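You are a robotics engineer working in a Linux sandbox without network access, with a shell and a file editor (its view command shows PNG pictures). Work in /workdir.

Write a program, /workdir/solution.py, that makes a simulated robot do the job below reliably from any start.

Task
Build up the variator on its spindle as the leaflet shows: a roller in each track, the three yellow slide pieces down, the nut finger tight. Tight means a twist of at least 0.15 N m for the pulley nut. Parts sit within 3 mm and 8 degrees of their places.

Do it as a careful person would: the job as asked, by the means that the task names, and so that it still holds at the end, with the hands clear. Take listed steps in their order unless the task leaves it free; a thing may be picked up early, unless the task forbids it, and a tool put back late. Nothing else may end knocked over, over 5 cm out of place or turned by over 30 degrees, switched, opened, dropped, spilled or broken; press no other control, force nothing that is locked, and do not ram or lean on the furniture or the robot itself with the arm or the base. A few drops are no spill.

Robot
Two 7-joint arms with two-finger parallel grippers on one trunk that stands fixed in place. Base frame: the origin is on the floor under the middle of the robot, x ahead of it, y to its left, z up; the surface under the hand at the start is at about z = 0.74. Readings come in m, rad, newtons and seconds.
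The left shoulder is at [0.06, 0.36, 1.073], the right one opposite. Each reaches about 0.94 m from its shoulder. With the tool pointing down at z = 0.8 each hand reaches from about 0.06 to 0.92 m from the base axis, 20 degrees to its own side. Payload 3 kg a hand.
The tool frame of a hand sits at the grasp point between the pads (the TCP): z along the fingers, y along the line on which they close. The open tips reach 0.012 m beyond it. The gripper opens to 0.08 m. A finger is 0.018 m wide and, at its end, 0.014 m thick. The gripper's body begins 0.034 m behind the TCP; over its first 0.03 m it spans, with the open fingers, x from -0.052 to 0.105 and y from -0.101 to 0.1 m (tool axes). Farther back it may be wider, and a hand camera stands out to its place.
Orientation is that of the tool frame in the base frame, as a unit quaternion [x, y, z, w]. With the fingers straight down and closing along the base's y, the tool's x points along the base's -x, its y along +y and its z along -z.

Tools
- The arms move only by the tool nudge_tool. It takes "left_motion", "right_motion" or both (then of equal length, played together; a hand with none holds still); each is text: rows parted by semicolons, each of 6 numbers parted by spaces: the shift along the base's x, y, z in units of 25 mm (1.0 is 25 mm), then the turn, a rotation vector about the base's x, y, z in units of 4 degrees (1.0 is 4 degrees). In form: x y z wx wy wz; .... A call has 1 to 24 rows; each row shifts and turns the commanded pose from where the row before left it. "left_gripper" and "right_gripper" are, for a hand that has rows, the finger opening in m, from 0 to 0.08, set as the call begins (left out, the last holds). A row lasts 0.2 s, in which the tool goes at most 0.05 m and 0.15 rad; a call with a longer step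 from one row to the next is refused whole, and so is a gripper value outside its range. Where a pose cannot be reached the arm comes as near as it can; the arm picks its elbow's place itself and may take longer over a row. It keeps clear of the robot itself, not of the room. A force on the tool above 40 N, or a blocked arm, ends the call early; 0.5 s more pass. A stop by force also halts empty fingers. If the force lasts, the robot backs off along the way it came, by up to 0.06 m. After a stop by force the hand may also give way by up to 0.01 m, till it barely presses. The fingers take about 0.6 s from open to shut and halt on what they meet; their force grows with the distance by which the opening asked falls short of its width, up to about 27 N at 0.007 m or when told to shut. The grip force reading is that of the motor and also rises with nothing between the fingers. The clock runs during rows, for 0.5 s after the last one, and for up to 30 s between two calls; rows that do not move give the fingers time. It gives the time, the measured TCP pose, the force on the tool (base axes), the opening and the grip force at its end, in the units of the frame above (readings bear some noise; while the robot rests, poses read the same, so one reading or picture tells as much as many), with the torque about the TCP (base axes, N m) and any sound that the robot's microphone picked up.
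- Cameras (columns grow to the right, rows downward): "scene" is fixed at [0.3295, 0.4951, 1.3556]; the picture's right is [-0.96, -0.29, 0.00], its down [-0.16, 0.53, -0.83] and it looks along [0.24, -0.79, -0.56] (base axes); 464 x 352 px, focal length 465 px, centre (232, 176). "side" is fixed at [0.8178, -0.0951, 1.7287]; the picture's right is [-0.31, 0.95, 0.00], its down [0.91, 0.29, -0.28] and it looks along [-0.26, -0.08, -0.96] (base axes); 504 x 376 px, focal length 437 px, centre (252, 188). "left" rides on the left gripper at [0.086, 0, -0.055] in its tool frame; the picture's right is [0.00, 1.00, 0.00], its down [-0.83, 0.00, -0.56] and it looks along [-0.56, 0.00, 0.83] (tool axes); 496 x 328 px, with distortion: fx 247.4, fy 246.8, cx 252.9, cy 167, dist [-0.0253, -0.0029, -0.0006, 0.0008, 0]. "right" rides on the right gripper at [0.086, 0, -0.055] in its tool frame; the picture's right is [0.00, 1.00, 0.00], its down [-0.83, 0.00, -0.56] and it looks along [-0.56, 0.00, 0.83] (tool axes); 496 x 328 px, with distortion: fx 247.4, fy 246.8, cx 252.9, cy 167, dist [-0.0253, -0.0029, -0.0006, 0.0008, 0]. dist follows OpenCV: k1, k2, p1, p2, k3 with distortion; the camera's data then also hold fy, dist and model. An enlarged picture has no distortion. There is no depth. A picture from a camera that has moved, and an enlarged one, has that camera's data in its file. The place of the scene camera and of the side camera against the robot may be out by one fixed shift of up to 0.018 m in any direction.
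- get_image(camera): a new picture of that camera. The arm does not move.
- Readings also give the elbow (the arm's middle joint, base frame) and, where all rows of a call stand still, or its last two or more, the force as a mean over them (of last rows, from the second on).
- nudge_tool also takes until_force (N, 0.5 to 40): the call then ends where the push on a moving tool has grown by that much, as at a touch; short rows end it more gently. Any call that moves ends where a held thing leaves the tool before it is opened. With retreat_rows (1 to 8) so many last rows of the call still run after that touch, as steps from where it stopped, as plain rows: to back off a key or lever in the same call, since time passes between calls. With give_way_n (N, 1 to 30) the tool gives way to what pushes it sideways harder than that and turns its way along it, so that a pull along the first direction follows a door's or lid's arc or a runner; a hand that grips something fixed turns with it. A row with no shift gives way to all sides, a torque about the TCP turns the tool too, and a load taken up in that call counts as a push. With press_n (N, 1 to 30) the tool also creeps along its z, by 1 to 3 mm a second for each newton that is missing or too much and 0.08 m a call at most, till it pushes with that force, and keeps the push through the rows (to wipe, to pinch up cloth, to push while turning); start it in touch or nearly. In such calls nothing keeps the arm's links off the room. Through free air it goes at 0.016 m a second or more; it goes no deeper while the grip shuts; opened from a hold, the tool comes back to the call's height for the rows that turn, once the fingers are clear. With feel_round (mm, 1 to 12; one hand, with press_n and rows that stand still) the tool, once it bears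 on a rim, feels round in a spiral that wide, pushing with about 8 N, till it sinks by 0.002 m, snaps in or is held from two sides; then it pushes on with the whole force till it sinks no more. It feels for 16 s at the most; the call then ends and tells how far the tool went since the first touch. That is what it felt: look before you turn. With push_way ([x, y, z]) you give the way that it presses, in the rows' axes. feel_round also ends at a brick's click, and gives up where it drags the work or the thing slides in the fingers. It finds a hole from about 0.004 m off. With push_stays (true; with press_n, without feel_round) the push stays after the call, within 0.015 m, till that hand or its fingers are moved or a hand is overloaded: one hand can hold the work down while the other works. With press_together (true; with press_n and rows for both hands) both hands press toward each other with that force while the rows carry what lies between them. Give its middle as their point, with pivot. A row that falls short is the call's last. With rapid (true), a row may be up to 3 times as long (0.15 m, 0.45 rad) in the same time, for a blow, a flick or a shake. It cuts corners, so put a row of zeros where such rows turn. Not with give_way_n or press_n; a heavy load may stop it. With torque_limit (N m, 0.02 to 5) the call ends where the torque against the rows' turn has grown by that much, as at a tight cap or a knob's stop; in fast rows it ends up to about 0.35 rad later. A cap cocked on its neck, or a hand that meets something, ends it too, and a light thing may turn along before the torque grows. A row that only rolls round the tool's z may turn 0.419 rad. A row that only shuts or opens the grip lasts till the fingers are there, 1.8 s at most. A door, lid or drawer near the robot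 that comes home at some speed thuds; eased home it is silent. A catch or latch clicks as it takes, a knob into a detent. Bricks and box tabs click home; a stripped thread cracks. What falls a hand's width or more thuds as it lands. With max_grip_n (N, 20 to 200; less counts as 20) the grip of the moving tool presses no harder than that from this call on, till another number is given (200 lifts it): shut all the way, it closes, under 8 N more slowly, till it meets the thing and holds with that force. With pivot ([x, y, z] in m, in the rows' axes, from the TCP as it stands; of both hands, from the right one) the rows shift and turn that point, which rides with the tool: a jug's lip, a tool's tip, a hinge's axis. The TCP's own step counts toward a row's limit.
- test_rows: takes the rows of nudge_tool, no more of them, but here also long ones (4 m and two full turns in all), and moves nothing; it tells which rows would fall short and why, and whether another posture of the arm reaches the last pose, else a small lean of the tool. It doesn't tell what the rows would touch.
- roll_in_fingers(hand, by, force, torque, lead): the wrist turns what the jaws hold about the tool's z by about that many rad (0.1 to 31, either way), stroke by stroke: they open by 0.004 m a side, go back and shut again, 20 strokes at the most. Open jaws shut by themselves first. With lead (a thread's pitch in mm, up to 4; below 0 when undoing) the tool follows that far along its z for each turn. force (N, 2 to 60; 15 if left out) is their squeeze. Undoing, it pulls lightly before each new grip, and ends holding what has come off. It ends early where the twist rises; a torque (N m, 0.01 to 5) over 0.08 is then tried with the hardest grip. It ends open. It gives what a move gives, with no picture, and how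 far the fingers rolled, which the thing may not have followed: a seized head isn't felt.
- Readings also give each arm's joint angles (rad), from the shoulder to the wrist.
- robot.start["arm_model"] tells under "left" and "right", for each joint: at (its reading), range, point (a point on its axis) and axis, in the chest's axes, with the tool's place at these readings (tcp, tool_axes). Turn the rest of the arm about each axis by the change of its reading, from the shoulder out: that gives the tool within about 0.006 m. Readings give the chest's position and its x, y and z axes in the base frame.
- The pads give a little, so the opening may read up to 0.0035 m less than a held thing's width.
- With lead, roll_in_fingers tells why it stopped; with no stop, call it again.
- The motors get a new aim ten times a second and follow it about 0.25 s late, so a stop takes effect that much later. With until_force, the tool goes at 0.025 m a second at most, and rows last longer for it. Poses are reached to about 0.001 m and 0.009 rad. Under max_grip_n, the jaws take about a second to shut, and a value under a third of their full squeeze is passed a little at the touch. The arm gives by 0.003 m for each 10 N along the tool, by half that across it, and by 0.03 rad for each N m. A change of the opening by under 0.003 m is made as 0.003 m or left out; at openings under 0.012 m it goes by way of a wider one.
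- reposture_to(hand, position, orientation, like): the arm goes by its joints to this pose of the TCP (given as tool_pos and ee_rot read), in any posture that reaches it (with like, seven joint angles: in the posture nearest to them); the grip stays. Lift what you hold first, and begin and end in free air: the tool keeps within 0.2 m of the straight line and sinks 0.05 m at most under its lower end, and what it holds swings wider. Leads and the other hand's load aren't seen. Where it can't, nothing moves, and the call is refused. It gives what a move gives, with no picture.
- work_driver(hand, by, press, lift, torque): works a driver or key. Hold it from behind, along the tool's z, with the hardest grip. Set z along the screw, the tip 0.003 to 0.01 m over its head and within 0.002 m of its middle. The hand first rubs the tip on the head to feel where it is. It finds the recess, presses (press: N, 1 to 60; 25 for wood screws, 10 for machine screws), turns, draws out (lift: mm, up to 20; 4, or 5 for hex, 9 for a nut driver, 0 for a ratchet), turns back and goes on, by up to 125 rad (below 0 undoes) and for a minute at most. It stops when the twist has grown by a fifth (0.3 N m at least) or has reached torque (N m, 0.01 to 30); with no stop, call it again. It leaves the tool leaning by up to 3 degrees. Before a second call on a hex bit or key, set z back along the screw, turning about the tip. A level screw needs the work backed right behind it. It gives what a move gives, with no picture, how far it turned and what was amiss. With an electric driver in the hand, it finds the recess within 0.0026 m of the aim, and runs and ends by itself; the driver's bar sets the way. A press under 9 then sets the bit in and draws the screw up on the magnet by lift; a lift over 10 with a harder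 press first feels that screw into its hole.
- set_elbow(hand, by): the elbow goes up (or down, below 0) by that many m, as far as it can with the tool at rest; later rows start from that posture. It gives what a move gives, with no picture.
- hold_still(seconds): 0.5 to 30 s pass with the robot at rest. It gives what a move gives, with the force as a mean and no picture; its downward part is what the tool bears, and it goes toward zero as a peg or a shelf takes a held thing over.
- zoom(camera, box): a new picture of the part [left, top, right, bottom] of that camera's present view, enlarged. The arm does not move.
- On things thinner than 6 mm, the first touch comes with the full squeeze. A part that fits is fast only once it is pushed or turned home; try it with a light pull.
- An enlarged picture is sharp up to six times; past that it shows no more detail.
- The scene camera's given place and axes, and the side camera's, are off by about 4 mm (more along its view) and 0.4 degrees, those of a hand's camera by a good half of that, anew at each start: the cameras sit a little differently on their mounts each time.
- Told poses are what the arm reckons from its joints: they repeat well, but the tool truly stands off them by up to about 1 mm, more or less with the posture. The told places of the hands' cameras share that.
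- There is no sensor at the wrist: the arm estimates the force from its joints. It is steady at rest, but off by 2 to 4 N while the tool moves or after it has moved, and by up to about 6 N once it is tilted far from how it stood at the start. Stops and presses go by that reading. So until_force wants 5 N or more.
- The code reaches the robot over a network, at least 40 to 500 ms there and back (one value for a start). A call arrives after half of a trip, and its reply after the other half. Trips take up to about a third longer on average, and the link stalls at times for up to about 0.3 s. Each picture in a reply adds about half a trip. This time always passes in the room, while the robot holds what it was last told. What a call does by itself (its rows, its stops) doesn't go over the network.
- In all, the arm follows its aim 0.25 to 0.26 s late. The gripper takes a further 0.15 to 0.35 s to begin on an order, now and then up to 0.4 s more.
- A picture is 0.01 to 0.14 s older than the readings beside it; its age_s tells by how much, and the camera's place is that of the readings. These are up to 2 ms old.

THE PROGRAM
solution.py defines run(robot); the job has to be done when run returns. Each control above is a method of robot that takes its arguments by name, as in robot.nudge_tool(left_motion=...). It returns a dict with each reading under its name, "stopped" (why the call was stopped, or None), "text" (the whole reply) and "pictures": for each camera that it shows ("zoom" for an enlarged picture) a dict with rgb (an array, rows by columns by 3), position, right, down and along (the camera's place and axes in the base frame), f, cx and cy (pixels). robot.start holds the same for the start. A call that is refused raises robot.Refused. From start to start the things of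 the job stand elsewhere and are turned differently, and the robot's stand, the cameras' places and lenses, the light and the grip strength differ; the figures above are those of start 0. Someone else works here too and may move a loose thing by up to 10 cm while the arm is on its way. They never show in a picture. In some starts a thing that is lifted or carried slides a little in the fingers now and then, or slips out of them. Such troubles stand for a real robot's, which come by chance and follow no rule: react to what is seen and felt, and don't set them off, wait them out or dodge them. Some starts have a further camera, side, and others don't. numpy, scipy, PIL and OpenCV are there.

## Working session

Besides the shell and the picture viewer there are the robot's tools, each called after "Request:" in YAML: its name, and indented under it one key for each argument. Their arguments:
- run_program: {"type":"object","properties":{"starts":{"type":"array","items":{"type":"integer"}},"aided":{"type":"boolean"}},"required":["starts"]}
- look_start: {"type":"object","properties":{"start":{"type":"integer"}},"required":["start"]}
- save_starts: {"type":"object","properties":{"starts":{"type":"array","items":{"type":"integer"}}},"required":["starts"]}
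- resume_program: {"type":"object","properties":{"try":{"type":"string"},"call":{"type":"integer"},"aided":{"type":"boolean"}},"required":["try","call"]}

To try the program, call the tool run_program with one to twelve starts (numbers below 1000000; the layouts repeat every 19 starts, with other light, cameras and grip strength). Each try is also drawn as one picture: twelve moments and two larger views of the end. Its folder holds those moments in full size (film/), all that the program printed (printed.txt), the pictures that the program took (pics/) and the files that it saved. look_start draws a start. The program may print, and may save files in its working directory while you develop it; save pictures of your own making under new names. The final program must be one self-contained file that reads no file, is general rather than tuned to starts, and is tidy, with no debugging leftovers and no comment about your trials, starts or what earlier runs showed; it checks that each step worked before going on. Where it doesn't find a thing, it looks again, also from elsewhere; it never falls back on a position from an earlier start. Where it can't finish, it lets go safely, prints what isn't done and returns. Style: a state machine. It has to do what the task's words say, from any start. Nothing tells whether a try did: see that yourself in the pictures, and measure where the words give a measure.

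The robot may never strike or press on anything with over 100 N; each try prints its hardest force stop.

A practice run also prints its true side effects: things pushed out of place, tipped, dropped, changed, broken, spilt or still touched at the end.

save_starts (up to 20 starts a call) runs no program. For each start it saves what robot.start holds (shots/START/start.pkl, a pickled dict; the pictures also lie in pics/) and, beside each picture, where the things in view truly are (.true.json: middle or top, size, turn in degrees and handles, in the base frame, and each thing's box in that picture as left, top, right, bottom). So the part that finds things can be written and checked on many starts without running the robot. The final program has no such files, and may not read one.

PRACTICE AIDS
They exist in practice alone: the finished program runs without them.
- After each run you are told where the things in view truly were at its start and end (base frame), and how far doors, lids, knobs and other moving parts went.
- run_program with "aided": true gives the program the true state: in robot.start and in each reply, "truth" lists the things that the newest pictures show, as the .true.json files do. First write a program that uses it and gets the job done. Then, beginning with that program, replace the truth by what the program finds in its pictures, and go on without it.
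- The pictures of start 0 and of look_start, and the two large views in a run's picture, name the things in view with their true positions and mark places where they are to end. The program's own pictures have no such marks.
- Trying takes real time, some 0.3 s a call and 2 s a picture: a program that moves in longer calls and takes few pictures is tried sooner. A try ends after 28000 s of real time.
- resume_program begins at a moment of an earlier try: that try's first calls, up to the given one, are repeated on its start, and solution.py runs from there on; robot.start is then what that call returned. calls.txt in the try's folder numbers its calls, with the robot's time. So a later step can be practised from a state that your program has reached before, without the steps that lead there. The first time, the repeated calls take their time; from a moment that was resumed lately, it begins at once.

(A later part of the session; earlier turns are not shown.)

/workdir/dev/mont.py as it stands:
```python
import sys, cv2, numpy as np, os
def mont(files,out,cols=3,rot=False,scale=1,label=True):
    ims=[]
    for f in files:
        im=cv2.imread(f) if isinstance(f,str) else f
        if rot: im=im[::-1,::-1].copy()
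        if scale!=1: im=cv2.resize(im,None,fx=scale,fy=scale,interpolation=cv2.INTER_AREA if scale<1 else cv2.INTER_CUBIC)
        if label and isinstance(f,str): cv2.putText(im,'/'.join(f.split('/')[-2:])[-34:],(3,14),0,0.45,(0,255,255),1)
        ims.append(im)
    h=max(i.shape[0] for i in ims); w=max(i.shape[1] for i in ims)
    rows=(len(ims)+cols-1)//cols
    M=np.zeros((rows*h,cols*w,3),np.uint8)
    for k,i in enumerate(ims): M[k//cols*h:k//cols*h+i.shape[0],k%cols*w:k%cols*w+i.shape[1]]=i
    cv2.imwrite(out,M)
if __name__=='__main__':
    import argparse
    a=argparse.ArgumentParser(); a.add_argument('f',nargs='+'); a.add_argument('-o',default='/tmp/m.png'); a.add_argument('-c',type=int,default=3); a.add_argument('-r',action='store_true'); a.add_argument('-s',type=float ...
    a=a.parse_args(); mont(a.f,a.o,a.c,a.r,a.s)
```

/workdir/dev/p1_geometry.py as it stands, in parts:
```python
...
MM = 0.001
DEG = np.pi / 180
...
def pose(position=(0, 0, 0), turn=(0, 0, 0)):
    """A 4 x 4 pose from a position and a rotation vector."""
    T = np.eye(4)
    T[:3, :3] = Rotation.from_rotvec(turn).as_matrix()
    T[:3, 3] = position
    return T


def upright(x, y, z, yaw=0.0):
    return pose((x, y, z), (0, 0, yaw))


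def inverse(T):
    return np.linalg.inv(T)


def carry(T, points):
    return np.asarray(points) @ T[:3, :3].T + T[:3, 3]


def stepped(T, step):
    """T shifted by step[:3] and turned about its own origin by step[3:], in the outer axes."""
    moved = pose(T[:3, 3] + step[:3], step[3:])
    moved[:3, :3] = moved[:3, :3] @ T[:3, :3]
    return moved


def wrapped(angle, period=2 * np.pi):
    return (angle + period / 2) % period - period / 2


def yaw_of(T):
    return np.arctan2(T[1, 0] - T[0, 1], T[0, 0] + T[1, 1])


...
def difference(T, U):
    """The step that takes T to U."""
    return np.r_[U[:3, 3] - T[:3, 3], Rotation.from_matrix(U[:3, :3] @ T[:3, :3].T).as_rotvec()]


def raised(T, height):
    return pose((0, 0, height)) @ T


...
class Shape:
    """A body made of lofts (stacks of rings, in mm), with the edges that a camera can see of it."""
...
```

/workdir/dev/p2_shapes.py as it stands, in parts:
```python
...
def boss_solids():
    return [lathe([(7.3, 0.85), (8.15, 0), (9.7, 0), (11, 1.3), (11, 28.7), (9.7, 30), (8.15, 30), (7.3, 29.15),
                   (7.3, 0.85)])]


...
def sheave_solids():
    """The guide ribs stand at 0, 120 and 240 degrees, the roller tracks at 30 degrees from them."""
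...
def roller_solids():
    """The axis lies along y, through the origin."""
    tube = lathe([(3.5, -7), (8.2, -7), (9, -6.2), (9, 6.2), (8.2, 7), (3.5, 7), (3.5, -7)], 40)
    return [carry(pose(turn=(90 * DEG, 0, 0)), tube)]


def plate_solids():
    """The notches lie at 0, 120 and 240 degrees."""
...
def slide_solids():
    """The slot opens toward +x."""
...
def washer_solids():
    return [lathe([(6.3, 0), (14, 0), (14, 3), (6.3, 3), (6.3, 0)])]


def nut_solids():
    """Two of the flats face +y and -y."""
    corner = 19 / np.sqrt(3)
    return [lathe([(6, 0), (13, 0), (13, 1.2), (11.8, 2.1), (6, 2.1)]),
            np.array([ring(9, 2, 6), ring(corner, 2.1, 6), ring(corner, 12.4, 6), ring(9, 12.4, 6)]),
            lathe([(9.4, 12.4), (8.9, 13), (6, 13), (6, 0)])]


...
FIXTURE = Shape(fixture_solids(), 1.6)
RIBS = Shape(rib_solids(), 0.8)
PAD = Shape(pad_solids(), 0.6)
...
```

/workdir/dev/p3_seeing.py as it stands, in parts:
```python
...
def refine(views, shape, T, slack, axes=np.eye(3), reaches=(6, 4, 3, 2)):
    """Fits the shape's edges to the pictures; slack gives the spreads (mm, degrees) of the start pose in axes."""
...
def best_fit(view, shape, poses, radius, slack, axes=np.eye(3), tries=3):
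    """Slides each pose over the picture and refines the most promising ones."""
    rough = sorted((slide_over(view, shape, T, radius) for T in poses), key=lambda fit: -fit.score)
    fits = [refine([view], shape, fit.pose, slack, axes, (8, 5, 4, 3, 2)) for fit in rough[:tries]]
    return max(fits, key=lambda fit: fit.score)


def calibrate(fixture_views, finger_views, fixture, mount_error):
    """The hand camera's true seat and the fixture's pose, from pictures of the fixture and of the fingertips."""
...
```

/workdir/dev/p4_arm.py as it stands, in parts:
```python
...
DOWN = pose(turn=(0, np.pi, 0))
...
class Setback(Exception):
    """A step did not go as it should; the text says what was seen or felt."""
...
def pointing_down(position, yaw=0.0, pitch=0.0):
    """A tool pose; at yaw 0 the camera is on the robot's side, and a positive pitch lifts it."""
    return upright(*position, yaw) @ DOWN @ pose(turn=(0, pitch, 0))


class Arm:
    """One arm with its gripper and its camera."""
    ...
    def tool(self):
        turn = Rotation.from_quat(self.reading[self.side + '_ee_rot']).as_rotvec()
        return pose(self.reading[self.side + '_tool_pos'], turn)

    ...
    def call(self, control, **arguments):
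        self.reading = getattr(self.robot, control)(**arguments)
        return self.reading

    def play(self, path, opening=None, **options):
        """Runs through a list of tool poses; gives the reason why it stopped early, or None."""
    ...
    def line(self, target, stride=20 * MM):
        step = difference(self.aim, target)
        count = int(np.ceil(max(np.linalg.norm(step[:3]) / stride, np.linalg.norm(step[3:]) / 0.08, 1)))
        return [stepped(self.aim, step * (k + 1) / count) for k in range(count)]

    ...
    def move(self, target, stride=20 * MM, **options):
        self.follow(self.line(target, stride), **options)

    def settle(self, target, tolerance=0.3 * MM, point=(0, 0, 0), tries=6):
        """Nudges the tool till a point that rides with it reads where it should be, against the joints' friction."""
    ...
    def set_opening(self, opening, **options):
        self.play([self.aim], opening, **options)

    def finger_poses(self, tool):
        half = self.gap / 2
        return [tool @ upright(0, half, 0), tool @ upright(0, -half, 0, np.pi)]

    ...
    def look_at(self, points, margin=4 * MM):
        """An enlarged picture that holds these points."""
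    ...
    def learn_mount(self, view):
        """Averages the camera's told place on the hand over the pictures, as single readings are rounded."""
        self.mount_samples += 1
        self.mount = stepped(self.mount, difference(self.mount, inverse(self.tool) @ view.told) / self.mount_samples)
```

View /tmp/m.png

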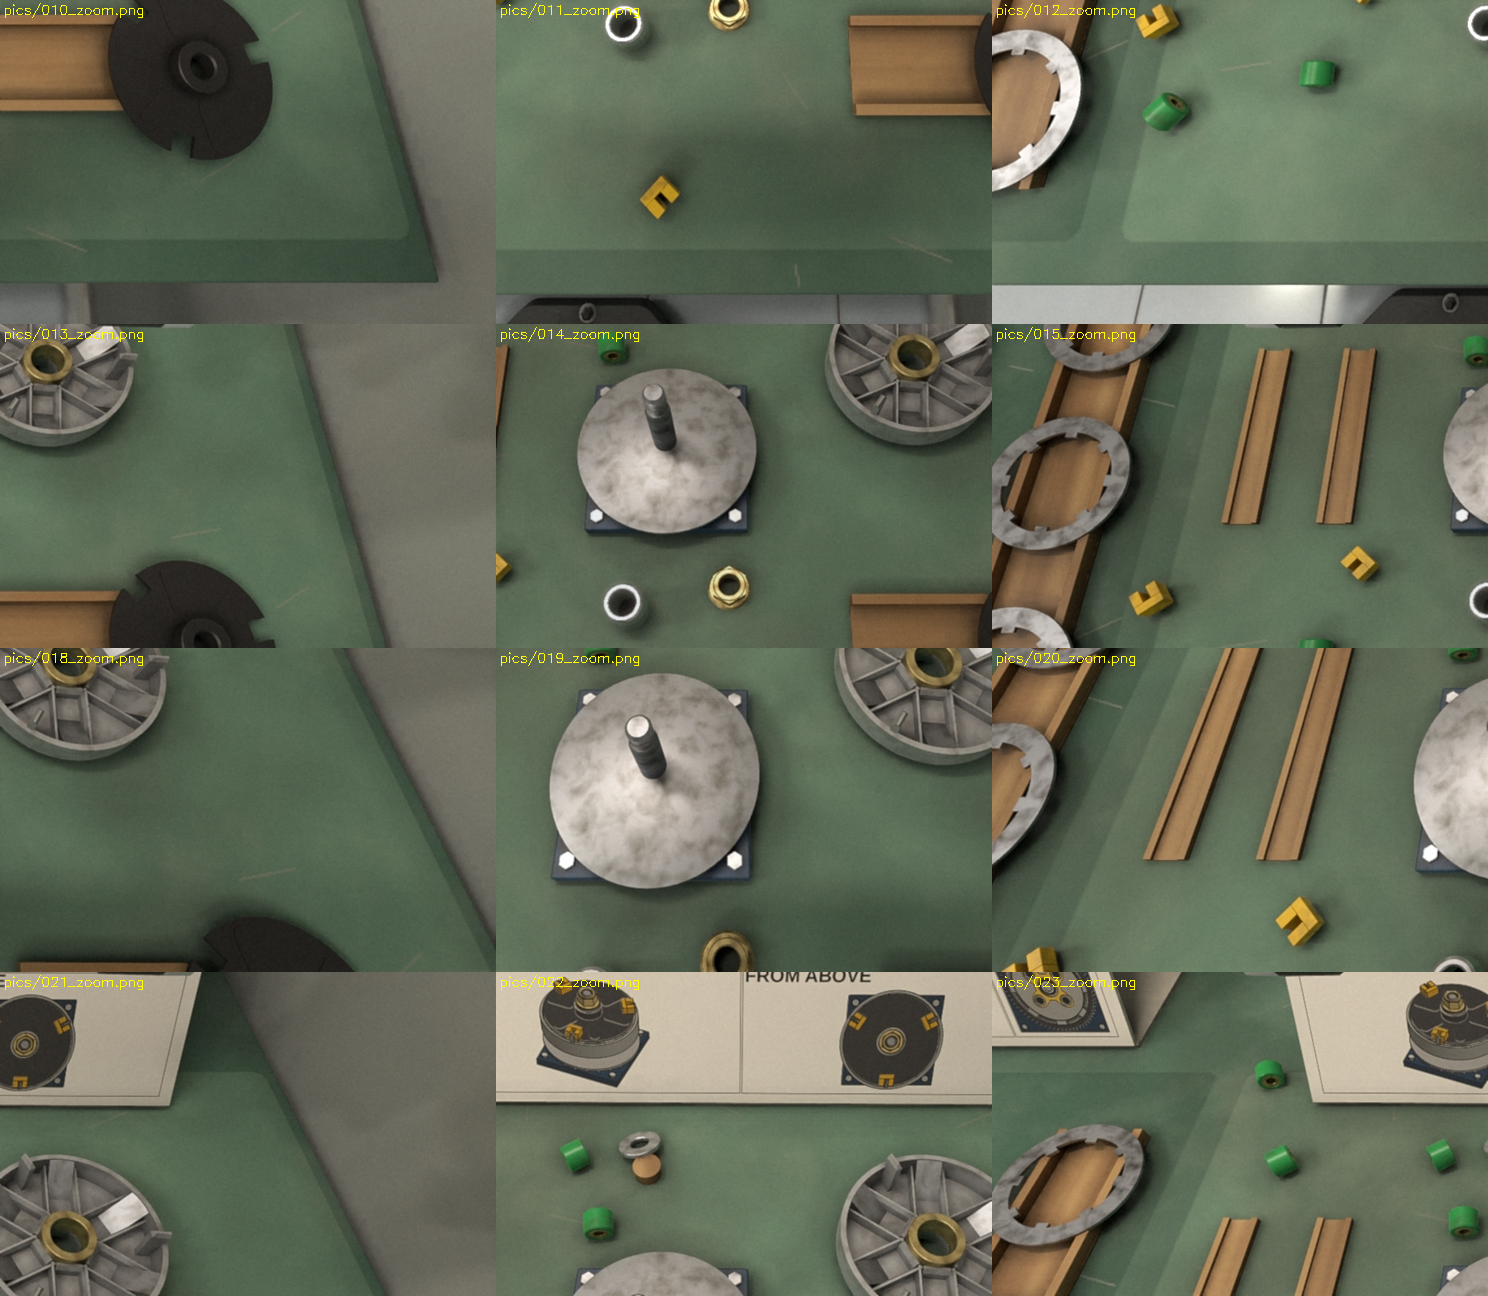

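```bash
cd /workdir/dev
sed -i 's/^TIP = 11 \* MM/TIP = 12.5 * MM/' p4_arm.py
cat > e6.py <<'EOF'

np.set_printoptions(precision=1,suppress=True,linewidth=200)
SH=dict(boss=Shape(boss_solids(),0.8),sheave=Shape(sheave_solids(),1.5),roller=Shape(roller_solids(),0.6),plate=Shape(plate_solids(),1.2),slide=Shape(slide_solids(),0.6),washer=Shape(washer_solids(),0.6),nut=Shape(nut_solids(),0.6))
NAME={'pulley boss':'boss','sliding sheave':'sheave','roller weight':'roller','ramp plate':'plate','slide piece':'slide','pulley washer':'washer','pulley nut':'nut'}
GRIP=dict(boss=(22,32),sheave=(32,36),roller=(14,16),plate=(30,18),slide=(16,20.5),washer=(28,12.8),nut=(19,16))
def six(T,U=np.eye(4)):
    d=difference(U,T); return np.r_[d[:3]/MM,d[3:]/DEG]
def travel(arm,T,z=0.885):
    a=arm.aim.copy()
    if a[2,3]<z: a[2,3]=z; arm.move(a)
    b=T.copy(); b[2,3]=max(z,T[2,3])
    y0,y1=[wrapped(yaw_of(t@inverse(DOWN))-60*DEG) for t in (a,b)]
    if abs(y1-y0)>2:
        arm.move(pointing_down((a[:3,3]+b[:3,3])/2,(y0+y1)/2+60*DEG))
    arm.move(b); arm.move(T)
def pick(arm,k,T,yaws,rel=None,dx=0,free=False):
    sh=SH[k]; w,h=GRIP[k]
    for it in range(2):
        y=yaws[it] if rel is None else wrapped(yaw_of(T)+rel-60*DEG)+60*DEG
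        travel(arm,pointing_down(T[:3,3]+(0,0,0.075),y)); arm.set_opening((w+16)*MM)
        v=arm.look_at(carry(T,sh.corners),0.008)
        if it==0:
            v0=v; ps=[T]
            if free: ps+=[stepped(T,np.r_[0,0,0,np.cos(a)*free,np.sin(a)*free,0]) for a in np.arange(8)*np.pi/4]
            f=best_fit(v,sh,ps,0.006,(5,5,5,20,20,20) if free else (5,5,.3,.3,.3,20),tries=5)
        else: f=refine([v,v0] if free else [v],sh,T,(5,5,5,20,20,20) if free else (5,5,.3,.3,.3,20))
        T=f.pose
    print(k,'seen',six(T),round(f.score,2))
    G=T@pointing_down((dx,0,h*MM),y-yaw_of(T))
    arm.move(G@pose((0,0,-0.015))); arm.settle(G@pose((0,0,-0.015)))
    s=arm.play(arm.line(arm.aim@pose((0,0,0.015)),0.004),until_force=6)
    print(' at grip',s,six(arm.tool,G),arm.force)
    arm.set_opening(0.0); print(' gap',arm.gap,arm.reading['right_gripper_force'],arm.force)
    H=inverse(G)@T
    arm.move(raised(arm.aim,0.03))
    return H,y-yaw_of(T)
def inhand(arm,k,H):
    v=arm.look_at(carry(arm.tool@H,SH[k].corners))
    f=refine([v],SH[k],v.tool@H,(2,.5,2,3,5,3 if k in('roller','slide','nut') else 8),v.tool[:3,:3],(10,6,4,3,2))
    H2=inverse(v.tool)@f.pose
    print(' in hand',six(H2,H),round(f.score,2),'gap',arm.gap)
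    return H2
def put(arm,k,H,S,above,back=0,op=8):
    G=S@inverse(H)
    travel(arm,raised(G,above+0.005),0.90)
    H=inhand(arm,k,H)
    if k in('boss','washer','nut'):
        now=arm.tool@H; S=upright(*S[:3,3],yaw_of(now))
    G=S@inverse(H)
    arm.move(raised(G,above)); arm.settle(raised(G,above),point=H[:3,3])
    f0=arm.force
    s=arm.play(arm.line(raised(arm.aim,-above-back),0.004),until_force=7)
    print(' lowered',s,six(arm.tool@H,S),arm.force-f0)
    arm.look_at(carry(S,SH[k].corners),0.015)
    return H
def release(arm,k,S,op=8):
    arm.set_opening(arm.gap+op*MM); arm.move(raised(arm.aim,0.05))
    v=arm.look_at(carry(S,SH[k].corners),0.01)
    f=refine([v],SH[k],S,(2,2,2,3,3,5)); print(' placed',six(f.pose,S),round(f.score,2),[ (a,b) for a,b in arm.reading.items() if 'sound' in a or 'hear' in a])
    return f.pose
def run(robot):
    left=Arm(robot,'left'); left.move(pointing_down((0.40,0.36,1.10)),0.04)
    arm=Arm(robot,'right'); arm.reading=left.reading
    P={}
    for t in robot.start['truth']:
        k=NAME.get(t['name'])
        if k:
            T=upright(*t['centre'],(t['yaw']+(30 if k in('sheave','plate') else 0))*DEG); T[:3,3]-=(0,0,SH[k].middle[2]); P.setdefault(k,[]).append(T)
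    F=upright(0.6327,-0.1846,0.7395); x0,y0=F[:2,3]
    V=[]
    for dx,dy,z,yaw in [(0,0.05,0.95,0),(0,-0.05,0.95,0),(0,0,0.87,-60),(0,0,0.87,0),(0,0,0.87,60),(0,0,0.87,120),(0,0,0.87,180),(0,0,0.95,150),(0,0,0.95,60)]:
        arm.move(pointing_down((x0+dx,y0+dy,z),yaw*DEG),opening=0.03)
        v=arm.look_at(carry(F,FIXTURE.corners)); arm.learn_mount(v); V.append(v)
    arm.move(pointing_down((x0-0.1,y0,0.95),0))
    fv=arm.look_at(np.concatenate([carry(p,PAD.corners) for p in arm.finger_poses(arm.tool)])); fv.screens=[]
    E,fit=calibrate(V,[(fv,arm.finger_poses(fv.told@inverse(arm.mount)))],F,np.eye(4)); arm.mount_error=E; F=fit.pose
    print('E',six(E),'F',six(F))
    at=lambda x,y,z,yaw=0: upright(x0+F[0,3]-x0+x,F[1,3]+y,F[2,3]+z,yaw)
    H,r=pick(arm,'boss',P['boss'][0],[0,0]); S=at(0,0,0.032,-r); put(arm,'boss',H,S,0.066,0.002); release(arm,'boss',S)
    H,r=pick(arm,'sheave',P['sheave'][0],[0,0]); S=at(0,0,0.032,wrapped(-r-np.pi,120*DEG)*0+np.pi+120*DEG*round((-r-np.pi)/(120*DEG))); put(arm,'sheave',H,S,0.066,0.002); SV=release(arm,'sheave',S)
    order=[3,4,5,0,1,2]
    for n,i in enumerate(order):
        a=yaw_of(SV)+(30+60*n)*DEG
        T=P['roller'][i]
        if abs(wrapped(yaw_of(T)))>np.pi/2: T=T@upright(0,0,0,np.pi)
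        sgn=1 if abs(wrapped(a-30*DEG))<=np.pi/2+0.1 else -1
        H,r=pick(arm,'roller',T,None,0,-sgn*0.002)
        S=upright(F[0,3]+0.0282*np.cos(a),F[1,3]+0.0282*np.sin(a),SV[2,3]+0.0215,a+(0 if sgn>0 else np.pi))
        H=put(arm,'roller',H,raised(S,0.0065),0.02); release(arm,'roller',S,4)
    SV=refine([arm.look_at(carry(SV,RIBS.corners))],RIBS,SV,(.3,.3,.5,.3,.3,5)).pose; print('ribs',six(SV))
    H,r=pick(arm,'plate',P['plate'][0],[60*DEG,0],free=6*DEG); S=at(0,0,0.062,yaw_of(SV)+120*DEG*round((-r-yaw_of(SV))/(120*DEG))); put(arm,'plate',H,S,0.036,0.002); PL=release(arm,'plate',S)
    for n,T in enumerate(P['slide']):
        a=yaw_of(SV)+120*n*DEG
        rel=[q for q in (0,np.pi) if abs(wrapped(a+q-60*DEG))<135*DEG and abs(wrapped(yaw_of(T)+q-60*DEG))<135*DEG][0]
        H,r=pick(arm,'slide',T,None,rel)
        S=at(0.0447*np.cos(a),0.0447*np.sin(a),0.0597,a); put(arm,'slide',H,S,0.017,0.002); release(arm,'slide',S)
    H,r=pick(arm,'washer',P['washer'][0],[50*DEG,0],free=24*DEG); S=at(0,0,0.076,-r); put(arm,'washer',H,S,0.022,0.002); release(arm,'washer',S)
    T=P['nut'][0]; H,r=pick(arm,'nut',T,None,-60*DEG*round(yaw_of(T)/(60*DEG))); S=at(0,0,0.079,-r); put(arm,'nut',H,S,0.018,0.002)
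    for k in range(4):
        arm.call('roll_in_fingers',hand='right',by=25,force=15,torque=0.25,lead=1.25); print(arm.reading['text'][:1200])
        arm.look_at(carry(S,SH['nut'].corners),0.015)
EOF
cat p1_geometry.py p2_shapes.py p3_seeing.py p4_arm.py e6.py > ../solution.py
```

```text
(no output)
```

Request:
run_program:
  starts: [0]
  aided: true

```text
start 0: the program crashed; ended at 346 s after 264 calls; force stops 0; side effects: none; picture: runs/008_start0/film.png
truly, at the start (base frame, m): pulley boss middle [0.536, -0.164, 0.755], turned -128.0 degrees; sliding sheave middle [0.694, -0.342, 0.76], turned -125.0 degrees; roller weight middle [0.762, -0.122, 0.749], turned -148.0 degrees; roller weight middle [0.757, -0.016, 0.749], turned -145.0 degrees; roller weight middle [0.832, 0.016, 0.749], turned 113.0 degrees; roller weight middle [0.509, -0.063, 0.749], turned -89.0 degrees; roller weight middle [0.488, 0.022, 0.749], turned 47.0 degrees; roller weight middle [0.712, -0.143, 0.749], turned -82.0 degrees; ramp plate middle [0.512, -0.415, 0.753], turned 12.0 degrees; slide piece middle [0.561, -0.083, 0.748], turned 138.0 degrees; slide piece middle [0.447, -0.186, 0.748], turned -133.0 degrees; slide piece middle [0.54, 0.039, 0.748], turned 37.0 degrees; pulley washer middle [0.771, -0.163, 0.747], turned -85.0 degrees; pulley nut middle [0.549, -0.223, 0.747], turned -29.0 degrees; steel plate middle [0.49, 0.117, 0.751], turned -90.0 degrees; release bearing middle [0.49, 0.227, 0.745], turned -90.0 degrees
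truly, at the end (base frame, m): pulley boss middle [0.633, -0.185, 0.785], turned -134.0 degrees; sliding sheave middle [0.633, -0.185, 0.79], turned -92.0 degrees; roller weight middle [0.609, -0.171, 0.79], turned 148.0 degrees; roller weight middle [0.608, -0.198, 0.79], turned -152.0 degrees; roller weight middle [0.832, 0.016, 0.749], turned 113.0 degrees; roller weight middle [0.656, -0.2, 0.79], turned -32.0 degrees; roller weight middle [0.657, -0.172, 0.79], turned 28.0 degrees; roller weight middle [0.712, -0.143, 0.749], turned -82.0 degrees; ramp plate middle [0.512, -0.415, 0.753], turned 12.0 degrees; slide piece middle [0.561, -0.083, 0.748], turned 138.0 degrees; slide piece middle [0.447, -0.186, 0.748], turned -133.0 degrees; slide piece middle [0.54, 0.039, 0.748], turned 37.0 degrees; pulley washer middle [0.771, -0.163, 0.747], turned -85.0 degrees; pulley nut middle [0.549, -0.223, 0.747], turned -29.0 degrees; steel plate middle [0.74, 0.117, 0.751], turned -90.0 degrees; leaflet middle [0.904, -0.232, 0.873], turned -90.0 degrees
  0.3  0.1  0. ] [ 1.6 -1.3  0.4]
 placed [-0.9  0.4  0.6  0.9 -0.9  0.8] 0.52 []
roller seen [487.6  22.3 750.7  -0.1  -0.1  47.5] 0.74
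 at grip None [ 0.  -0.3  0.2  0.1  0.5  0.1] [ 0.8  0.5 -0.3]
 gap 0.013 27.7 [-0.2  0.4 -1.1]
 in hand [-0.5  0.3  0.2 -0.  23.   0.1] 0.75 gap 0.013
 lowered None [ 0.7 -0.1  1.7  0.1  0.3  0.2] [ 1.5 -0.1  6.1]
 placed [-0.3 -0.8  0.9 -1.4 -0.9 -1.2] 0.25 []
roller seen [ 711.4 -142.9  751.1   -0.2    0.1  -81.4] 0.79
 at grip stopped in row 3 (right hand): the force on the tool changed by as much as was asked; the commanded pose now lies on the row's line, as far along as the tool got [ 0.9  1.2 15.6 -0.2  0.2  0.3] [0.9 0.6 1. ]
 gap 0.0 21.2 [ 0.1  1.9 -1.3]
 in hand [ 0.4 -0.2  0.1  3.7  1.1  0.5] 0.14 gap 0.0
 lowered None [-0.1  0.  -0.3  0.1 -0.3  0.5] [0.5 0.7 1. ]
 placed [ 0.2 -1.2  1.5 -0.4 -3.4 -3.7] 0.16 []
roller seen [ 761.1 -121.9  751.1    0.    -0.    32.4] 0.75
 at grip None [-0.4 -0.3 -0.5 -0.2  0.1  0.1] [-1.4  0.9 -0.1]
 gap 0.013 27.4 [ 0.5  0.6 -0.6]
 in hand [ 0.3  0.1  0.2 -0.1  0.6  1.6] 0.78 gap 0.013
 lowered None [-0.5  0.   0.3  0.3  0.   0. ] [ 2.5 -0.1  0.3]
 placed [-0.4  0.1  1.3 -0.4 -0.8 -2.1] 0.79 []
roller seen [756.4 -15.3 750.6  -0.2  -0.   34.8] 0.77
 at grip None [-0.3  0.6  0.3  0.1 -0.2 -0.2] [-0.8  0.  -0.8]
 gap 0.013 27.2 [-0.8  0.3 -0.5]
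 in hand [ 0.4  0.2  0.4 -0.   0.2  0.6] 0.63 gap 0.013
 lowered None [ 0.1  0.2  0.5 -0.2  0.2  0.1] [-1.1 -0.1 -2.3]
 placed [-0.3  0.1  0.4  1.2  1.5 -0.4] 0.54 []
Traceback (most recent call last):
  File "solution.py", line 670, in run
    H,r=pick(arm,'roller',T,None,0,-sgn*0.002)
        ~~~~^^^^^^^^^^^^^^^^^^^^^^^^^^^^^^^^^^
  File "solution.py", line 603, in pick
    travel(arm,pointing_down(T[:3,3]+(0,0,0.075),y)); arm.set_opening((w+16)*MM)
    ~~~~~~^^^^^^^^^^^^^^^^^^^^^^^^^^^^^^^^^^^^^^^^^^
  File "solution.py", line 598, in travel
    arm.move(b); arm.move(T)
    ~~~~~~~~^^^
  File "solution.py", line 533, in move
    self.follow(self.line(target, stride), **options)
    ~~~~~~~~~~~^^^^^^^^^^^^^^^^^^^^^^^^^^^^^^^^^^^^^^
  File "solution.py", line 530, in follow
    raise Setback(f'the hand ended {np.linalg.norm(miss[:3]) / MM:.0f} mm short of its aim')
<run_path>.Setback: the hand ended 54 mm short of its aim
```

```bash
cd /workdir; head -22 runs/008_start0/printed.txt; ls runs/008_start0/pics/*zoom.png | wc -l; python3 dev/mont.py $(ls runs/008_start0/pics/*zoom.png | sed -n 11,30p) -c 4 -s 0.75 -r -o /tmp/m.png
```

```text
E [-1.7  1.7  0.4 -0.1  0.1 -0.1] F [ 632.6 -184.6  739.7    0.     0.     0.2]
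boss seen [ 536.1 -164.5  741.     0.3   -0.3 -126.7] 0.69
 at grip None [ 0.1  0.2  0.2 -0.2 -0.1 -0. ] [-0.8  0.4 -0.9]
 gap 0.0208 26.7 [-0.6  0.3 -0.9]
 in hand [-0.2  0.2 -0.2  0.2  0.2 -0.7] 0.72 gap 0.0208
 lowered None [ 0.6 -0.  -1.  -0.   0.1 -0. ] [-0.3  1.   1.9]
 placed [ 0.2 -0.  -0.5 -0.  -0.3  0.2] 0.59 []
sheave seen [ 693.8 -342.   739.9   -0.1   -0.   -95.4] 0.62
 at grip None [-0.2 -0.5  0.4 -0.2 -0.   0. ] [-0.6 -0.3  0.4]
 gap 0.0313 27.5 [-1.4  1.8  1.5]
 in hand [-0.7  0.1 -0.3  0.2 -0.1 -0.2] 0.6 gap 0.0313
 lowered None [ 0.3  0.  -1.8  0.1  0.2  0. ] [0.1 1.3 0.3]
 placed [ 0.3 -0.1 -1.6  0.  -0.   0. ] 0.61 []
roller seen [508.8 -62.3 750.3  -0.1   0.2 -89.1] 0.73
 at grip None [ 0.3 -0.   0.2  0.1 -0.2  0. ] [-0.6  1.4 -0.9]
 gap 0.013 26.7 [-0.8  1.4 -0.8]
 in hand [-0.4  0.3 -0.1  0.2 -5.8 -0.1] 0.81 gap 0.013
 lowered None [ 0.1 -0.3  0.3  0.3  0.1  0. ] [ 1.6 -1.3  0.4]
 placed [-0.9  0.4  0.6  0.9 -0.9  0.8] 0.52 []
roller seen [487.6  22.3 750.7  -0.1  -0.1  47.5] 0.74
 at grip None [ 0.  -0.3  0.2  0.1  0.5  0.1] [ 0.8  0.5 -0.3]
 gap 0.013 27.7 [-0.2  0.4 -1.1]
45
```

View /tmp/m.png

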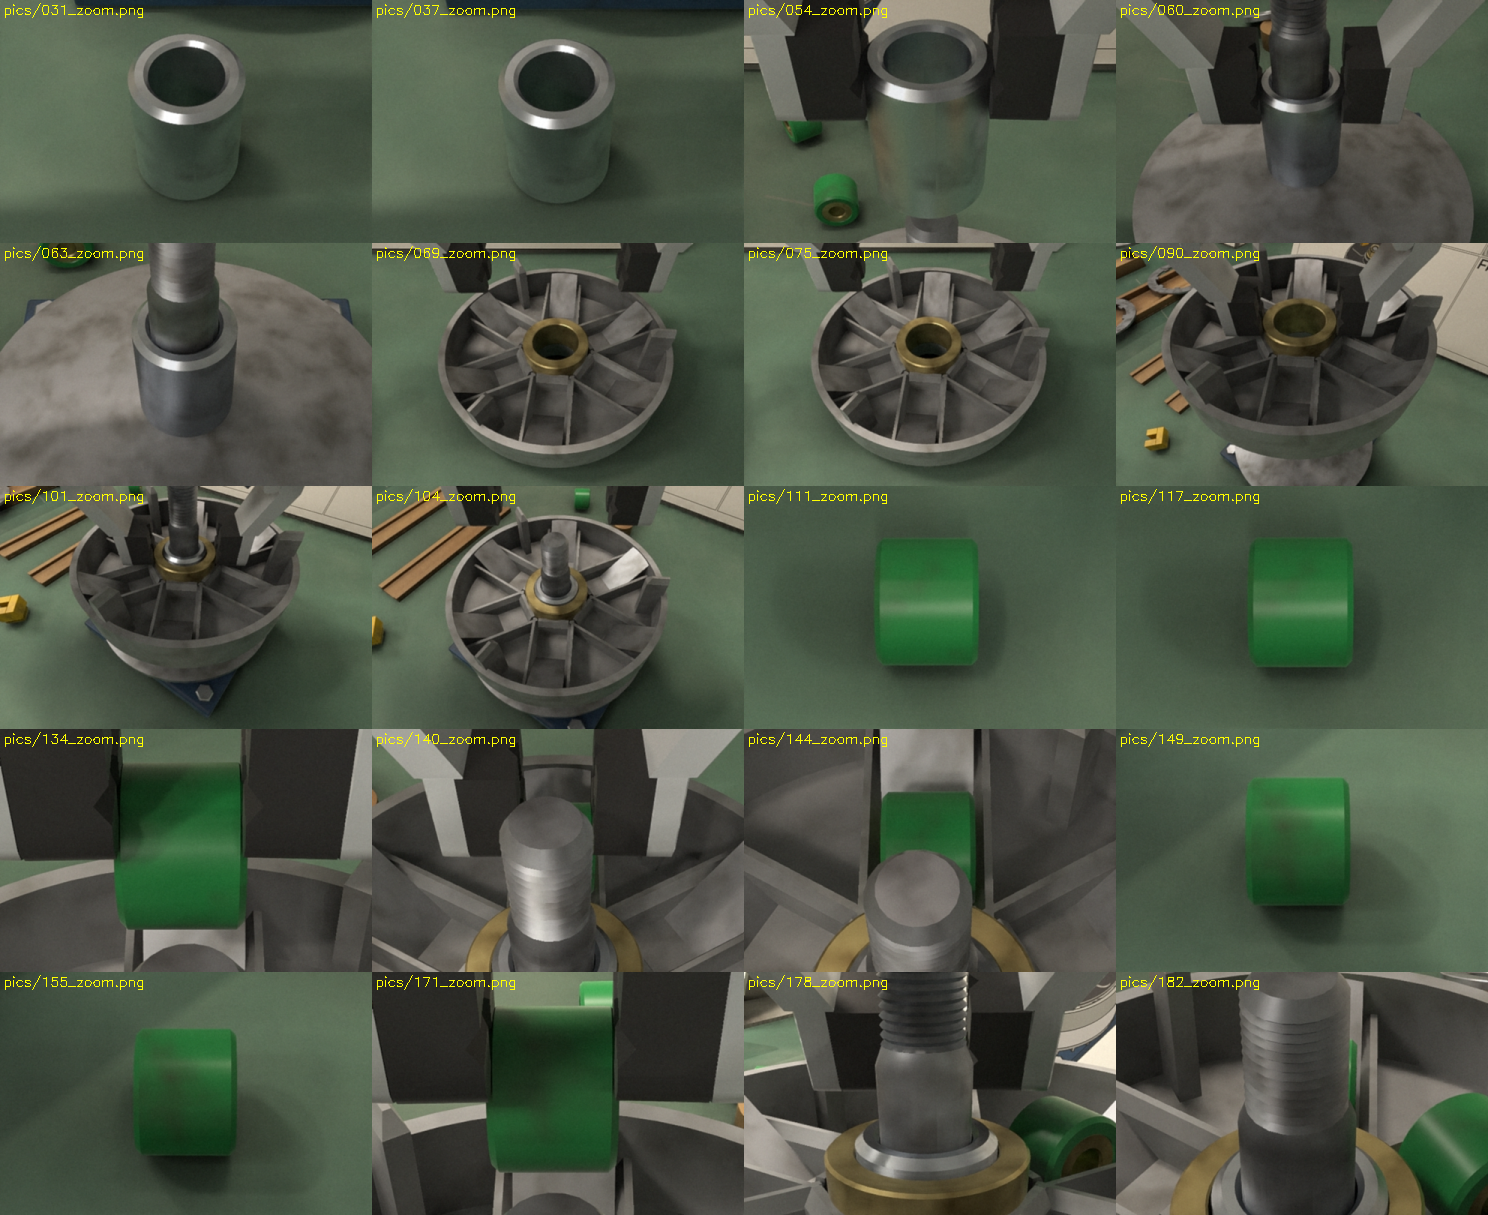

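```bash
cd /workdir/dev
sed -i 's/order=\[3,4,5,0,1,2\]/order=[3]/; s/at(0,0,0.032,-r)/at(0,0,0.031,-r)/; s/S=at(0,0,0.032,wrapped/S=at(0,0,0.0305,wrapped/; s/at(0,0,0.062,/at(0,0,0.061,/; s/0.0597,a)/0.0587,a)/; s/at(0,0,0.076,-r)/at(0,0,0.075,-r)/; s/at(0,0,0.079,-r)/at(0,0,0.078,-r)/' e6.py
cat p1_geometry.py p2_shapes.py p3_seeing.py p4_arm.py e6.py > ../solution.py
```

```text
(no output)
```

Request:
run_program:
  starts: [0]
  aided: true

```text
start 0: the program crashed; ended at 189 s after 139 calls; force stops 0; side effects: none; picture: runs/009_start0/film.png
truly, at the start (base frame, m): pulley boss middle [0.536, -0.164, 0.755], turned -128.0 degrees; sliding sheave middle [0.694, -0.342, 0.76], turned -125.0 degrees; roller weight middle [0.762, -0.122, 0.749], turned -148.0 degrees; roller weight middle [0.757, -0.016, 0.749], turned -145.0 degrees; roller weight middle [0.832, 0.016, 0.749], turned 113.0 degrees; roller weight middle [0.509, -0.063, 0.749], turned -89.0 degrees; roller weight middle [0.488, 0.022, 0.749], turned 47.0 degrees; roller weight middle [0.712, -0.143, 0.749], turned -82.0 degrees; ramp plate middle [0.512, -0.415, 0.753], turned 12.0 degrees; slide piece middle [0.561, -0.083, 0.748], turned 138.0 degrees; slide piece middle [0.447, -0.186, 0.748], turned -133.0 degrees; slide piece middle [0.54, 0.039, 0.748], turned 37.0 degrees; pulley washer middle [0.771, -0.163, 0.747], turned -85.0 degrees; pulley nut middle [0.549, -0.223, 0.747], turned -29.0 degrees; steel plate middle [0.49, 0.117, 0.751], turned -90.0 degrees; release bearing middle [0.49, 0.227, 0.745], turned -90.0 degrees
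truly, at the end (base frame, m): pulley boss middle [0.633, -0.185, 0.785], turned -128.0 degrees; sliding sheave middle [0.647, -0.303, 0.76], turned -119.0 degrees; roller weight middle [0.762, -0.122, 0.749], turned -148.0 degrees; roller weight middle [0.757, -0.016, 0.749], turned -145.0 degrees; roller weight middle [0.832, 0.016, 0.749], turned 113.0 degrees; roller weight middle [0.8, -0.289, 0.749], turned -85.0 degrees; roller weight middle [0.488, 0.022, 0.749], turned 47.0 degrees; roller weight middle [0.712, -0.143, 0.749], turned -82.0 degrees; ramp plate middle [0.512, -0.414, 0.753], turned 12.0 degrees; slide piece middle [0.561, -0.083, 0.748], turned 138.0 degrees; slide piece middle [0.447, -0.186, 0.748], turned -133.0 degrees; slide piece middle [0.54, 0.039, 0.748], turned 37.0 degrees; pulley washer middle [0.771, -0.163, 0.747], turned -85.0 degrees; pulley nut middle [0.549, -0.223, 0.747], turned -29.0 degrees; friction plate middle [0.491, 0.343, 0.752], turned -90.0 degrees; lifter plate middle [0.488, 0.454, 0.753], turned -90.0 degrees
11 27.0 [-1.6  0.   0.2]
 in hand [-0.2  0.2 -0.3 -0.2  0.   0.1] 0.72 gap 0.0211
 lowered stopped in row 18 (right hand): the force on the tool changed by as much as was asked; the commanded pose now lies on the row's line, as far along as the tool got [ 0.4  0.1  0.4 -0.   0.   0.5] [ 0.   0.6 -0.3]
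 placed [-0.   0.   0.8  0.  -0.3  0.3] 0.58 []
sheave seen [ 686.4 -336.2  740.     0.1   -0.   -94.4] 0.13
 at grip stopped in row 4 (right hand): the force on the tool changed by as much as was asked; the commanded pose now lies on the row's line, as far along as the tool got [ 1.  -0.3  3.  -0.1  0.   0.3] [-0.5  2.  -0.1]
 gap 0.0 20.6 [0.8 1.7 2.3]
 in hand [ 0.  -0.1 -0.8 -0.5 -0.7 -0.2] 0.13 gap 0.0
 lowered stopped in row 10 (right hand): the force on the tool changed by as much as was asked; the commanded pose now lies on the row's line, as far along as the tool got [-0.2 -0.4 37.2  0.   0.   0.1] [ 2.3 -0.2  0.3]
 placed [-0.7  0.5  0.3  0.1  1.3  0.7] 0.12 []
roller seen [508.7 -62.8 750.   -0.1   0.2 -89.4] 0.72
 at grip None [ 0.4 -0.2  0.2 -0.1  0.2  0.3] [-1.8  0.9 -2. ]
 gap 0.013 26.9 [-1.8  1.  -1.9]
 in hand [ 0.2  0.2 -0.3 -0.2  1.5 -0.2] 0.87 gap 0.013
 lowered None [-0.4  1.   0.8  0.2  0.1 -0.2] [ 0.3 -1.1 -1.9]
 placed [-1.7  0.6  2.1 -0.1 -0.4  1. ] 0.18 []
ribs [ 631.2 -184.2  770.6   -0.7    1.5  -59.6]
plate seen [ 511.8 -414.2  746.2    6.2   -1.8   42.1] 0.44
 at grip None [ 0.6 -0.5 -0.7  0.   0.3  0. ] [-1.   1.3  0.6]
 gap 0.0295 26.9 [-0.2  0.1  0.7]
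Traceback (most recent call last):
  File "solution.py", line 674, in run
    H,r=pick(arm,'plate',P['plate'][0],[60*DEG,0],free=6*DEG); S=at(0,0,0.061,yaw_of(SV)+120*DEG*round((-r-yaw_of(SV))/(120*DEG))); put(arm,'plate',H,S,0.036,0.002); PL=release(arm,'plate',S)
        ~~~~^^^^^^^^^^^^^^^^^^^^^^^^^^^^^^^^^^^^^^^^^^^^^^^^^
  File "solution.py", line 618, in pick
    arm.move(raised(arm.aim,0.03))
    ~~~~~~~~^^^^^^^^^^^^^^^^^^^^^^
  File "solution.py", line 533, in move
    self.follow(self.line(target, stride), **options)
    ~~~~~~~~~~~^^^^^^^^^^^^^^^^^^^^^^^^^^^^^^^^^^^^^^
  File "solution.py", line 527, in follow
    raise Setback(stop)
<run_path>.Setback: stopped in row 2 (right hand): the held thing left the tool; the commanded pose is now the measured one
```

```bash
cd /workdir; cut -c1-900 runs/009_start0/printed.txt | head -60
```

```text
E [-1.8  1.7  0.6 -0.   0.1  0.1] F [ 632.7 -184.5  739.5    0.     0.     0. ]
boss seen [ 536.3 -164.5  740.9    0.4   -0.2 -126.7] 0.68
 at grip None [ 0.4 -0.1  0.4 -0.2 -0.1 -0.3] [-2.1  2.2  1.2]
 gap 0.0211 27.0 [-1.6  0.   0.2]
 in hand [-0.2  0.2 -0.3 -0.2  0.   0.1] 0.72 gap 0.0211
 lowered stopped in row 18 (right hand): the force on the tool changed by as much as was asked; the commanded pose now lies on the row's line, as far along as the tool got [ 0.4  0.1  0.4 -0.   0.   0.5] [ 0.   0.6 -0.3]
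 placed [-0.   0.   0.8  0.  -0.3  0.3] 0.58 []
sheave seen [ 686.4 -336.2  740.     0.1   -0.   -94.4] 0.13
 at grip stopped in row 4 (right hand): the force on the tool changed by as much as was asked; the commanded pose now lies on the row's line, as far along as the tool got [ 1.  -0.3  3.  -0.1  0.   0.3] [-0.5  2.  -0.1]
 gap 0.0 20.6 [0.8 1.7 2.3]
 in hand [ 0.  -0.1 -0.8 -0.5 -0.7 -0.2] 0.13 gap 0.0
 lowered stopped in row 10 (right hand): the force on the tool changed by as much as was asked; the commanded pose now lies on the row's line, as far along as the tool got [-0.2 -0.4 37.2  0.   0.   0.1] [ 2.3 -0.2  0.3]
 placed [-0.7  0.5  0.3  0.1  1.3  0.7] 0.12 []
roller seen [508.7 -62.8 750.   -0.1   0.2 -89.4] 0.72
 at grip None [ 0.4 -0.2  0.2 -0.1  0.2  0.3] [-1.8  0.9 -2. ]
 gap 0.013 26.9 [-1.8  1.  -1.9]
 in hand [ 0.2  0.2 -0.3 -0.2  1.5 -0.2] 0.87 gap 0.013
 lowered None [-0.4  1.   0.8  0.2  0.1 -0.2] [ 0.3 -1.1 -1.9]
 placed [-1.7  0.6  2.1 -0.1 -0.4  1. ] 0.18 []
ribs [ 631.2 -184.2  770.6   -0.7    1.5  -59.6]
plate seen [ 511.8 -414.2  746.2    6.2   -1.8   42.1] 0.44
 at grip None [ 0.6 -0.5 -0.7  0.   0.3  0. ] [-1.   1.3  0.6]
 gap 0.0295 26.9 [-0.2  0.1  0.7]
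Traceback (most recent call last):
  File "solution.py", line 674, in run
    H,r=pick(arm,'plate',P['plate'][0],[60*DEG,0],free=6*DEG); S=at(0,0,0.061,yaw_of(SV)+120*DEG*round((-r-yaw_of(SV))/(120*DEG))); put(arm,'plate',H,S,0.036,0.002); PL=release(arm,'plate',S)
        ~~~~^^^^^^^^^^^^^^^^^^^^^^^^^^^^^^^^^^^^^^^^^^^^^^^^^
  File "solution.py", line 618, in pick
    arm.move(raised(arm.aim,0.03))
    ~~~~~~~~^^^^^^^^^^^^^^^^^^^^^^
  File "solution.py", line 533, in move
    self.follow(self.line(target, stride), **options)
    ~~~~~~~~~~~^^^^^^^^^^^^^^^^^^^^^^^^^^^^^^^^^^^^^^
  File "solution.py", line 527, in follow
    raise Setback(stop)
<run_path>.Setback: stopped in row 2 (right hand): the held thing left the tool; the commanded pose is now the measured one
```

```bash
cd /workdir/dev; python3 - <<'EOF'
s=open('e6.py').read()
s=s.replace("def pick(arm,k,T,yaws,rel=None,dx=0,free=False):\n","""def pick(arm,k,T,*a,**kw):
    for n in range(4):
        try: return pick1(arm,k,T,*a,**kw)
        except Setback as e:
            print('RETRY',e); arm.move(raised(arm.aim,0.1))
            r=arm.robot.get_image(camera='right')
            c=[t for t in r['truth'] if NAME.get(t['name'])==k]
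            t=min(c,key=lambda t:np.linalg.norm(np.array(t['centre'])-T[:3,3]))
            T=upright(*t['centre'],(t['yaw']+(30 if k in('sheave','plate') else 0))*DEG); T[:3,3]-=(0,0,SH[k].middle[2])
def pick1(arm,k,T,yaws,rel=None,dx=0,free=False):
""")
s=s.replace("    G=T@pointing_down((dx","    if f.score<0.3: raise Setback('gone')\n    G=T@pointing_down((dx")
open('e6.py','w').write(s)
EOF
cat p1_geometry.py p2_shapes.py p3_seeing.py p4_arm.py e6.py > ../solution.py
```

```text
(no output)
```

Request:
run_program:
  starts: [0]
  aided: true

```text
start 0: the program crashed; ended at 255 s after 182 calls; force stops 0; side effects: none; picture: runs/010_start0/film.png
truly, at the start (base frame, m): pulley boss middle [0.536, -0.164, 0.755], turned -128.0 degrees; sliding sheave middle [0.694, -0.342, 0.76], turned -125.0 degrees; roller weight middle [0.762, -0.122, 0.749], turned -148.0 degrees; roller weight middle [0.757, -0.016, 0.749], turned -145.0 degrees; roller weight middle [0.832, 0.016, 0.749], turned 113.0 degrees; roller weight middle [0.509, -0.063, 0.749], turned -89.0 degrees; roller weight middle [0.488, 0.022, 0.749], turned 47.0 degrees; roller weight middle [0.712, -0.143, 0.749], turned -82.0 degrees; ramp plate middle [0.512, -0.415, 0.753], turned 12.0 degrees; slide piece middle [0.561, -0.083, 0.748], turned 138.0 degrees; slide piece middle [0.447, -0.186, 0.748], turned -133.0 degrees; slide piece middle [0.54, 0.039, 0.748], turned 37.0 degrees; pulley washer middle [0.771, -0.163, 0.747], turned -85.0 degrees; pulley nut middle [0.549, -0.223, 0.747], turned -29.0 degrees; steel plate middle [0.49, 0.117, 0.751], turned -90.0 degrees; release bearing middle [0.49, 0.227, 0.745], turned -90.0 degrees
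truly, at the end (base frame, m): pulley boss middle [0.633, -0.185, 0.785], turned -130.0 degrees; sliding sheave middle [0.634, -0.185, 0.79], turned -93.0 degrees; roller weight middle [0.762, -0.122, 0.749], turned -148.0 degrees; roller weight middle [0.757, -0.016, 0.749], turned -145.0 degrees; roller weight middle [0.832, 0.016, 0.749], turned 113.0 degrees; roller weight middle [0.658, -0.2, 0.79], turned -33.0 degrees; roller weight middle [0.488, 0.022, 0.749], turned 47.0 degrees; roller weight middle [0.712, -0.143, 0.749], turned -82.0 degrees; ramp plate middle [0.633, -0.185, 0.807], turned 27.0 degrees; slide piece middle [0.653, -0.224, 0.804], turned -63.0 degrees; slide piece middle [0.447, -0.186, 0.748], turned -133.0 degrees; slide piece middle [0.54, 0.039, 0.748], turned 37.0 degrees; pulley washer middle [0.771, -0.163, 0.747], turned -85.0 degrees; pulley nut middle [0.549, -0.223, 0.747], turned -29.0 degrees; leaflet middle [0.904, -0.232, 0.873], turned -90.0 degrees; friction plate middle [0.491, 0.343, 0.752], turned -90.0 degrees
E [-2.   1.8  0.7  0.   0.2  0. ] F [ 632.6 -184.6  739.6    0.     0.     0.2]
boss seen [ 536.1 -164.5  740.8    0.3   -0.1 -126.6] 0.69
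 at grip None [ 0.5  0.1 -0.   0.2  0.   0.3] [-0.2  1.8  0.8]
 gap 0.0208 27.0 [-0.2  1.4 -0.7]
 in hand [ 0.  -0.  -0.1  0.2 -0.  -0.3] 0.72 gap 0.0208
 lowered stopped in row 18 (right hand): the force on the tool changed by as much as was asked; the commanded pose now lies on the row's line, as far along as the tool got [ 0.3  0.2  0.4  0.3  0.2 -0.1] [-0.5 -0.4  0.1]
 placed [ 0.3  0.1  0.4  0.1 -0.3  0.3] 0.59 []
sheave seen [ 694.1 -341.9  739.6   -0.1    0.2  -95.5] 0.63
 at grip None [-0.4  0.1 -0.  -0.1  0.2  0.2] [-0.7  0.6  0.9]
 gap 0.0313 27.6 [-0.4  0.8  0.7]
 in hand [-0.7 -0.  -0.2 -0.  -0.2  0.7] 0.6 gap 0.0313
 lowered None [ 0.8 -0.  -0.2  0.2 -0.2 -0.1] [-2.5  0.6  5.8]
 placed [ 0.6 -0.3 -0.2  0.1  0.1 -1. ] 0.44 []
roller seen [509.  -62.4 750.3  -0.1   0.2 -89.3] 0.73
 at grip None [ 0.7 -0.5  0.3  0.3 -0.2  0.4] [-0.8  0.9  0.6]
 gap 0.013 27.3 [-0.6  1.8  0.5]
 in hand [ 0.6  0.  -0.2  0.1  3.4 -0. ] 0.81 gap 0.013
 lowered None [-0.   0.3  0.1  0.   0.2 -0.3] [1.6 0.4 1.5]
 placed [-1.2  0.3  2.2 -2.7  1.8  0.9] 0.33 []
ribs [ 633.5 -184.9  770.3    0.1    0.2  -62.8]
plate seen [ 511.9 -414.2  746.2    6.3   -1.8   42.2] 0.45
 at grip None [-0.1 -0.6  0.2  0.1  0.3 -0.1] [0.  1.2 1.4]
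 gap 0.0295 26.9 [0.2 1.7 2.4]
 in hand [-0.5  0.1 -0.  -0.2 -0.3  0. ] 0.47 gap 0.0295
 lowered None [ 0.6  0.1 -0.1  0.2  0.1 -0. ] [1.2 1.2 3.1]
 placed [-0.1 -0.1 -0.6 -0.   0.5 -0.2] 0.44 []
slide seen [560.5 -82.3 740.9  -1.1   0.2 138.4] 0.79
 at grip None [-0.   0.8 -0.1 -0.1 -0.4 -0.2] [-0.1  1.6  1.4]
 gap 0.0152 26.8 [-0.4  1.1  1.5]
 in hand [ 0.5  0.1 -0.  -0.2  0.7 -0.1] 0.73 gap 0.0152
 lowered None [ 0.3  0.1 -1.6 -0.2 -0.   0.4] [ 0.3 -1.3  2.1]
 placed [-0.1  1.  -0.4  2.7  1.4  0.2] 0.73 []
Traceback (most recent call last):
  File "solution.py", line 687, in run
    rel=[q for q in (0,np.pi) if abs(wrapped(a+q-60*DEG))<135*DEG and abs(wrapped(yaw_of(T)+q-60*DEG))<135*DEG][0]
        ~~~~~~~~~~~~~~~~~~~~~~~~~~~~~~~~~~~~~~~~~~~~~~~~~~~~~~~~~~~~~~~~~~~~~~~~~~~~~~~~~~~~~~~~~~~~~~~~~~~~~~~^^^
IndexError: list index out of range
```

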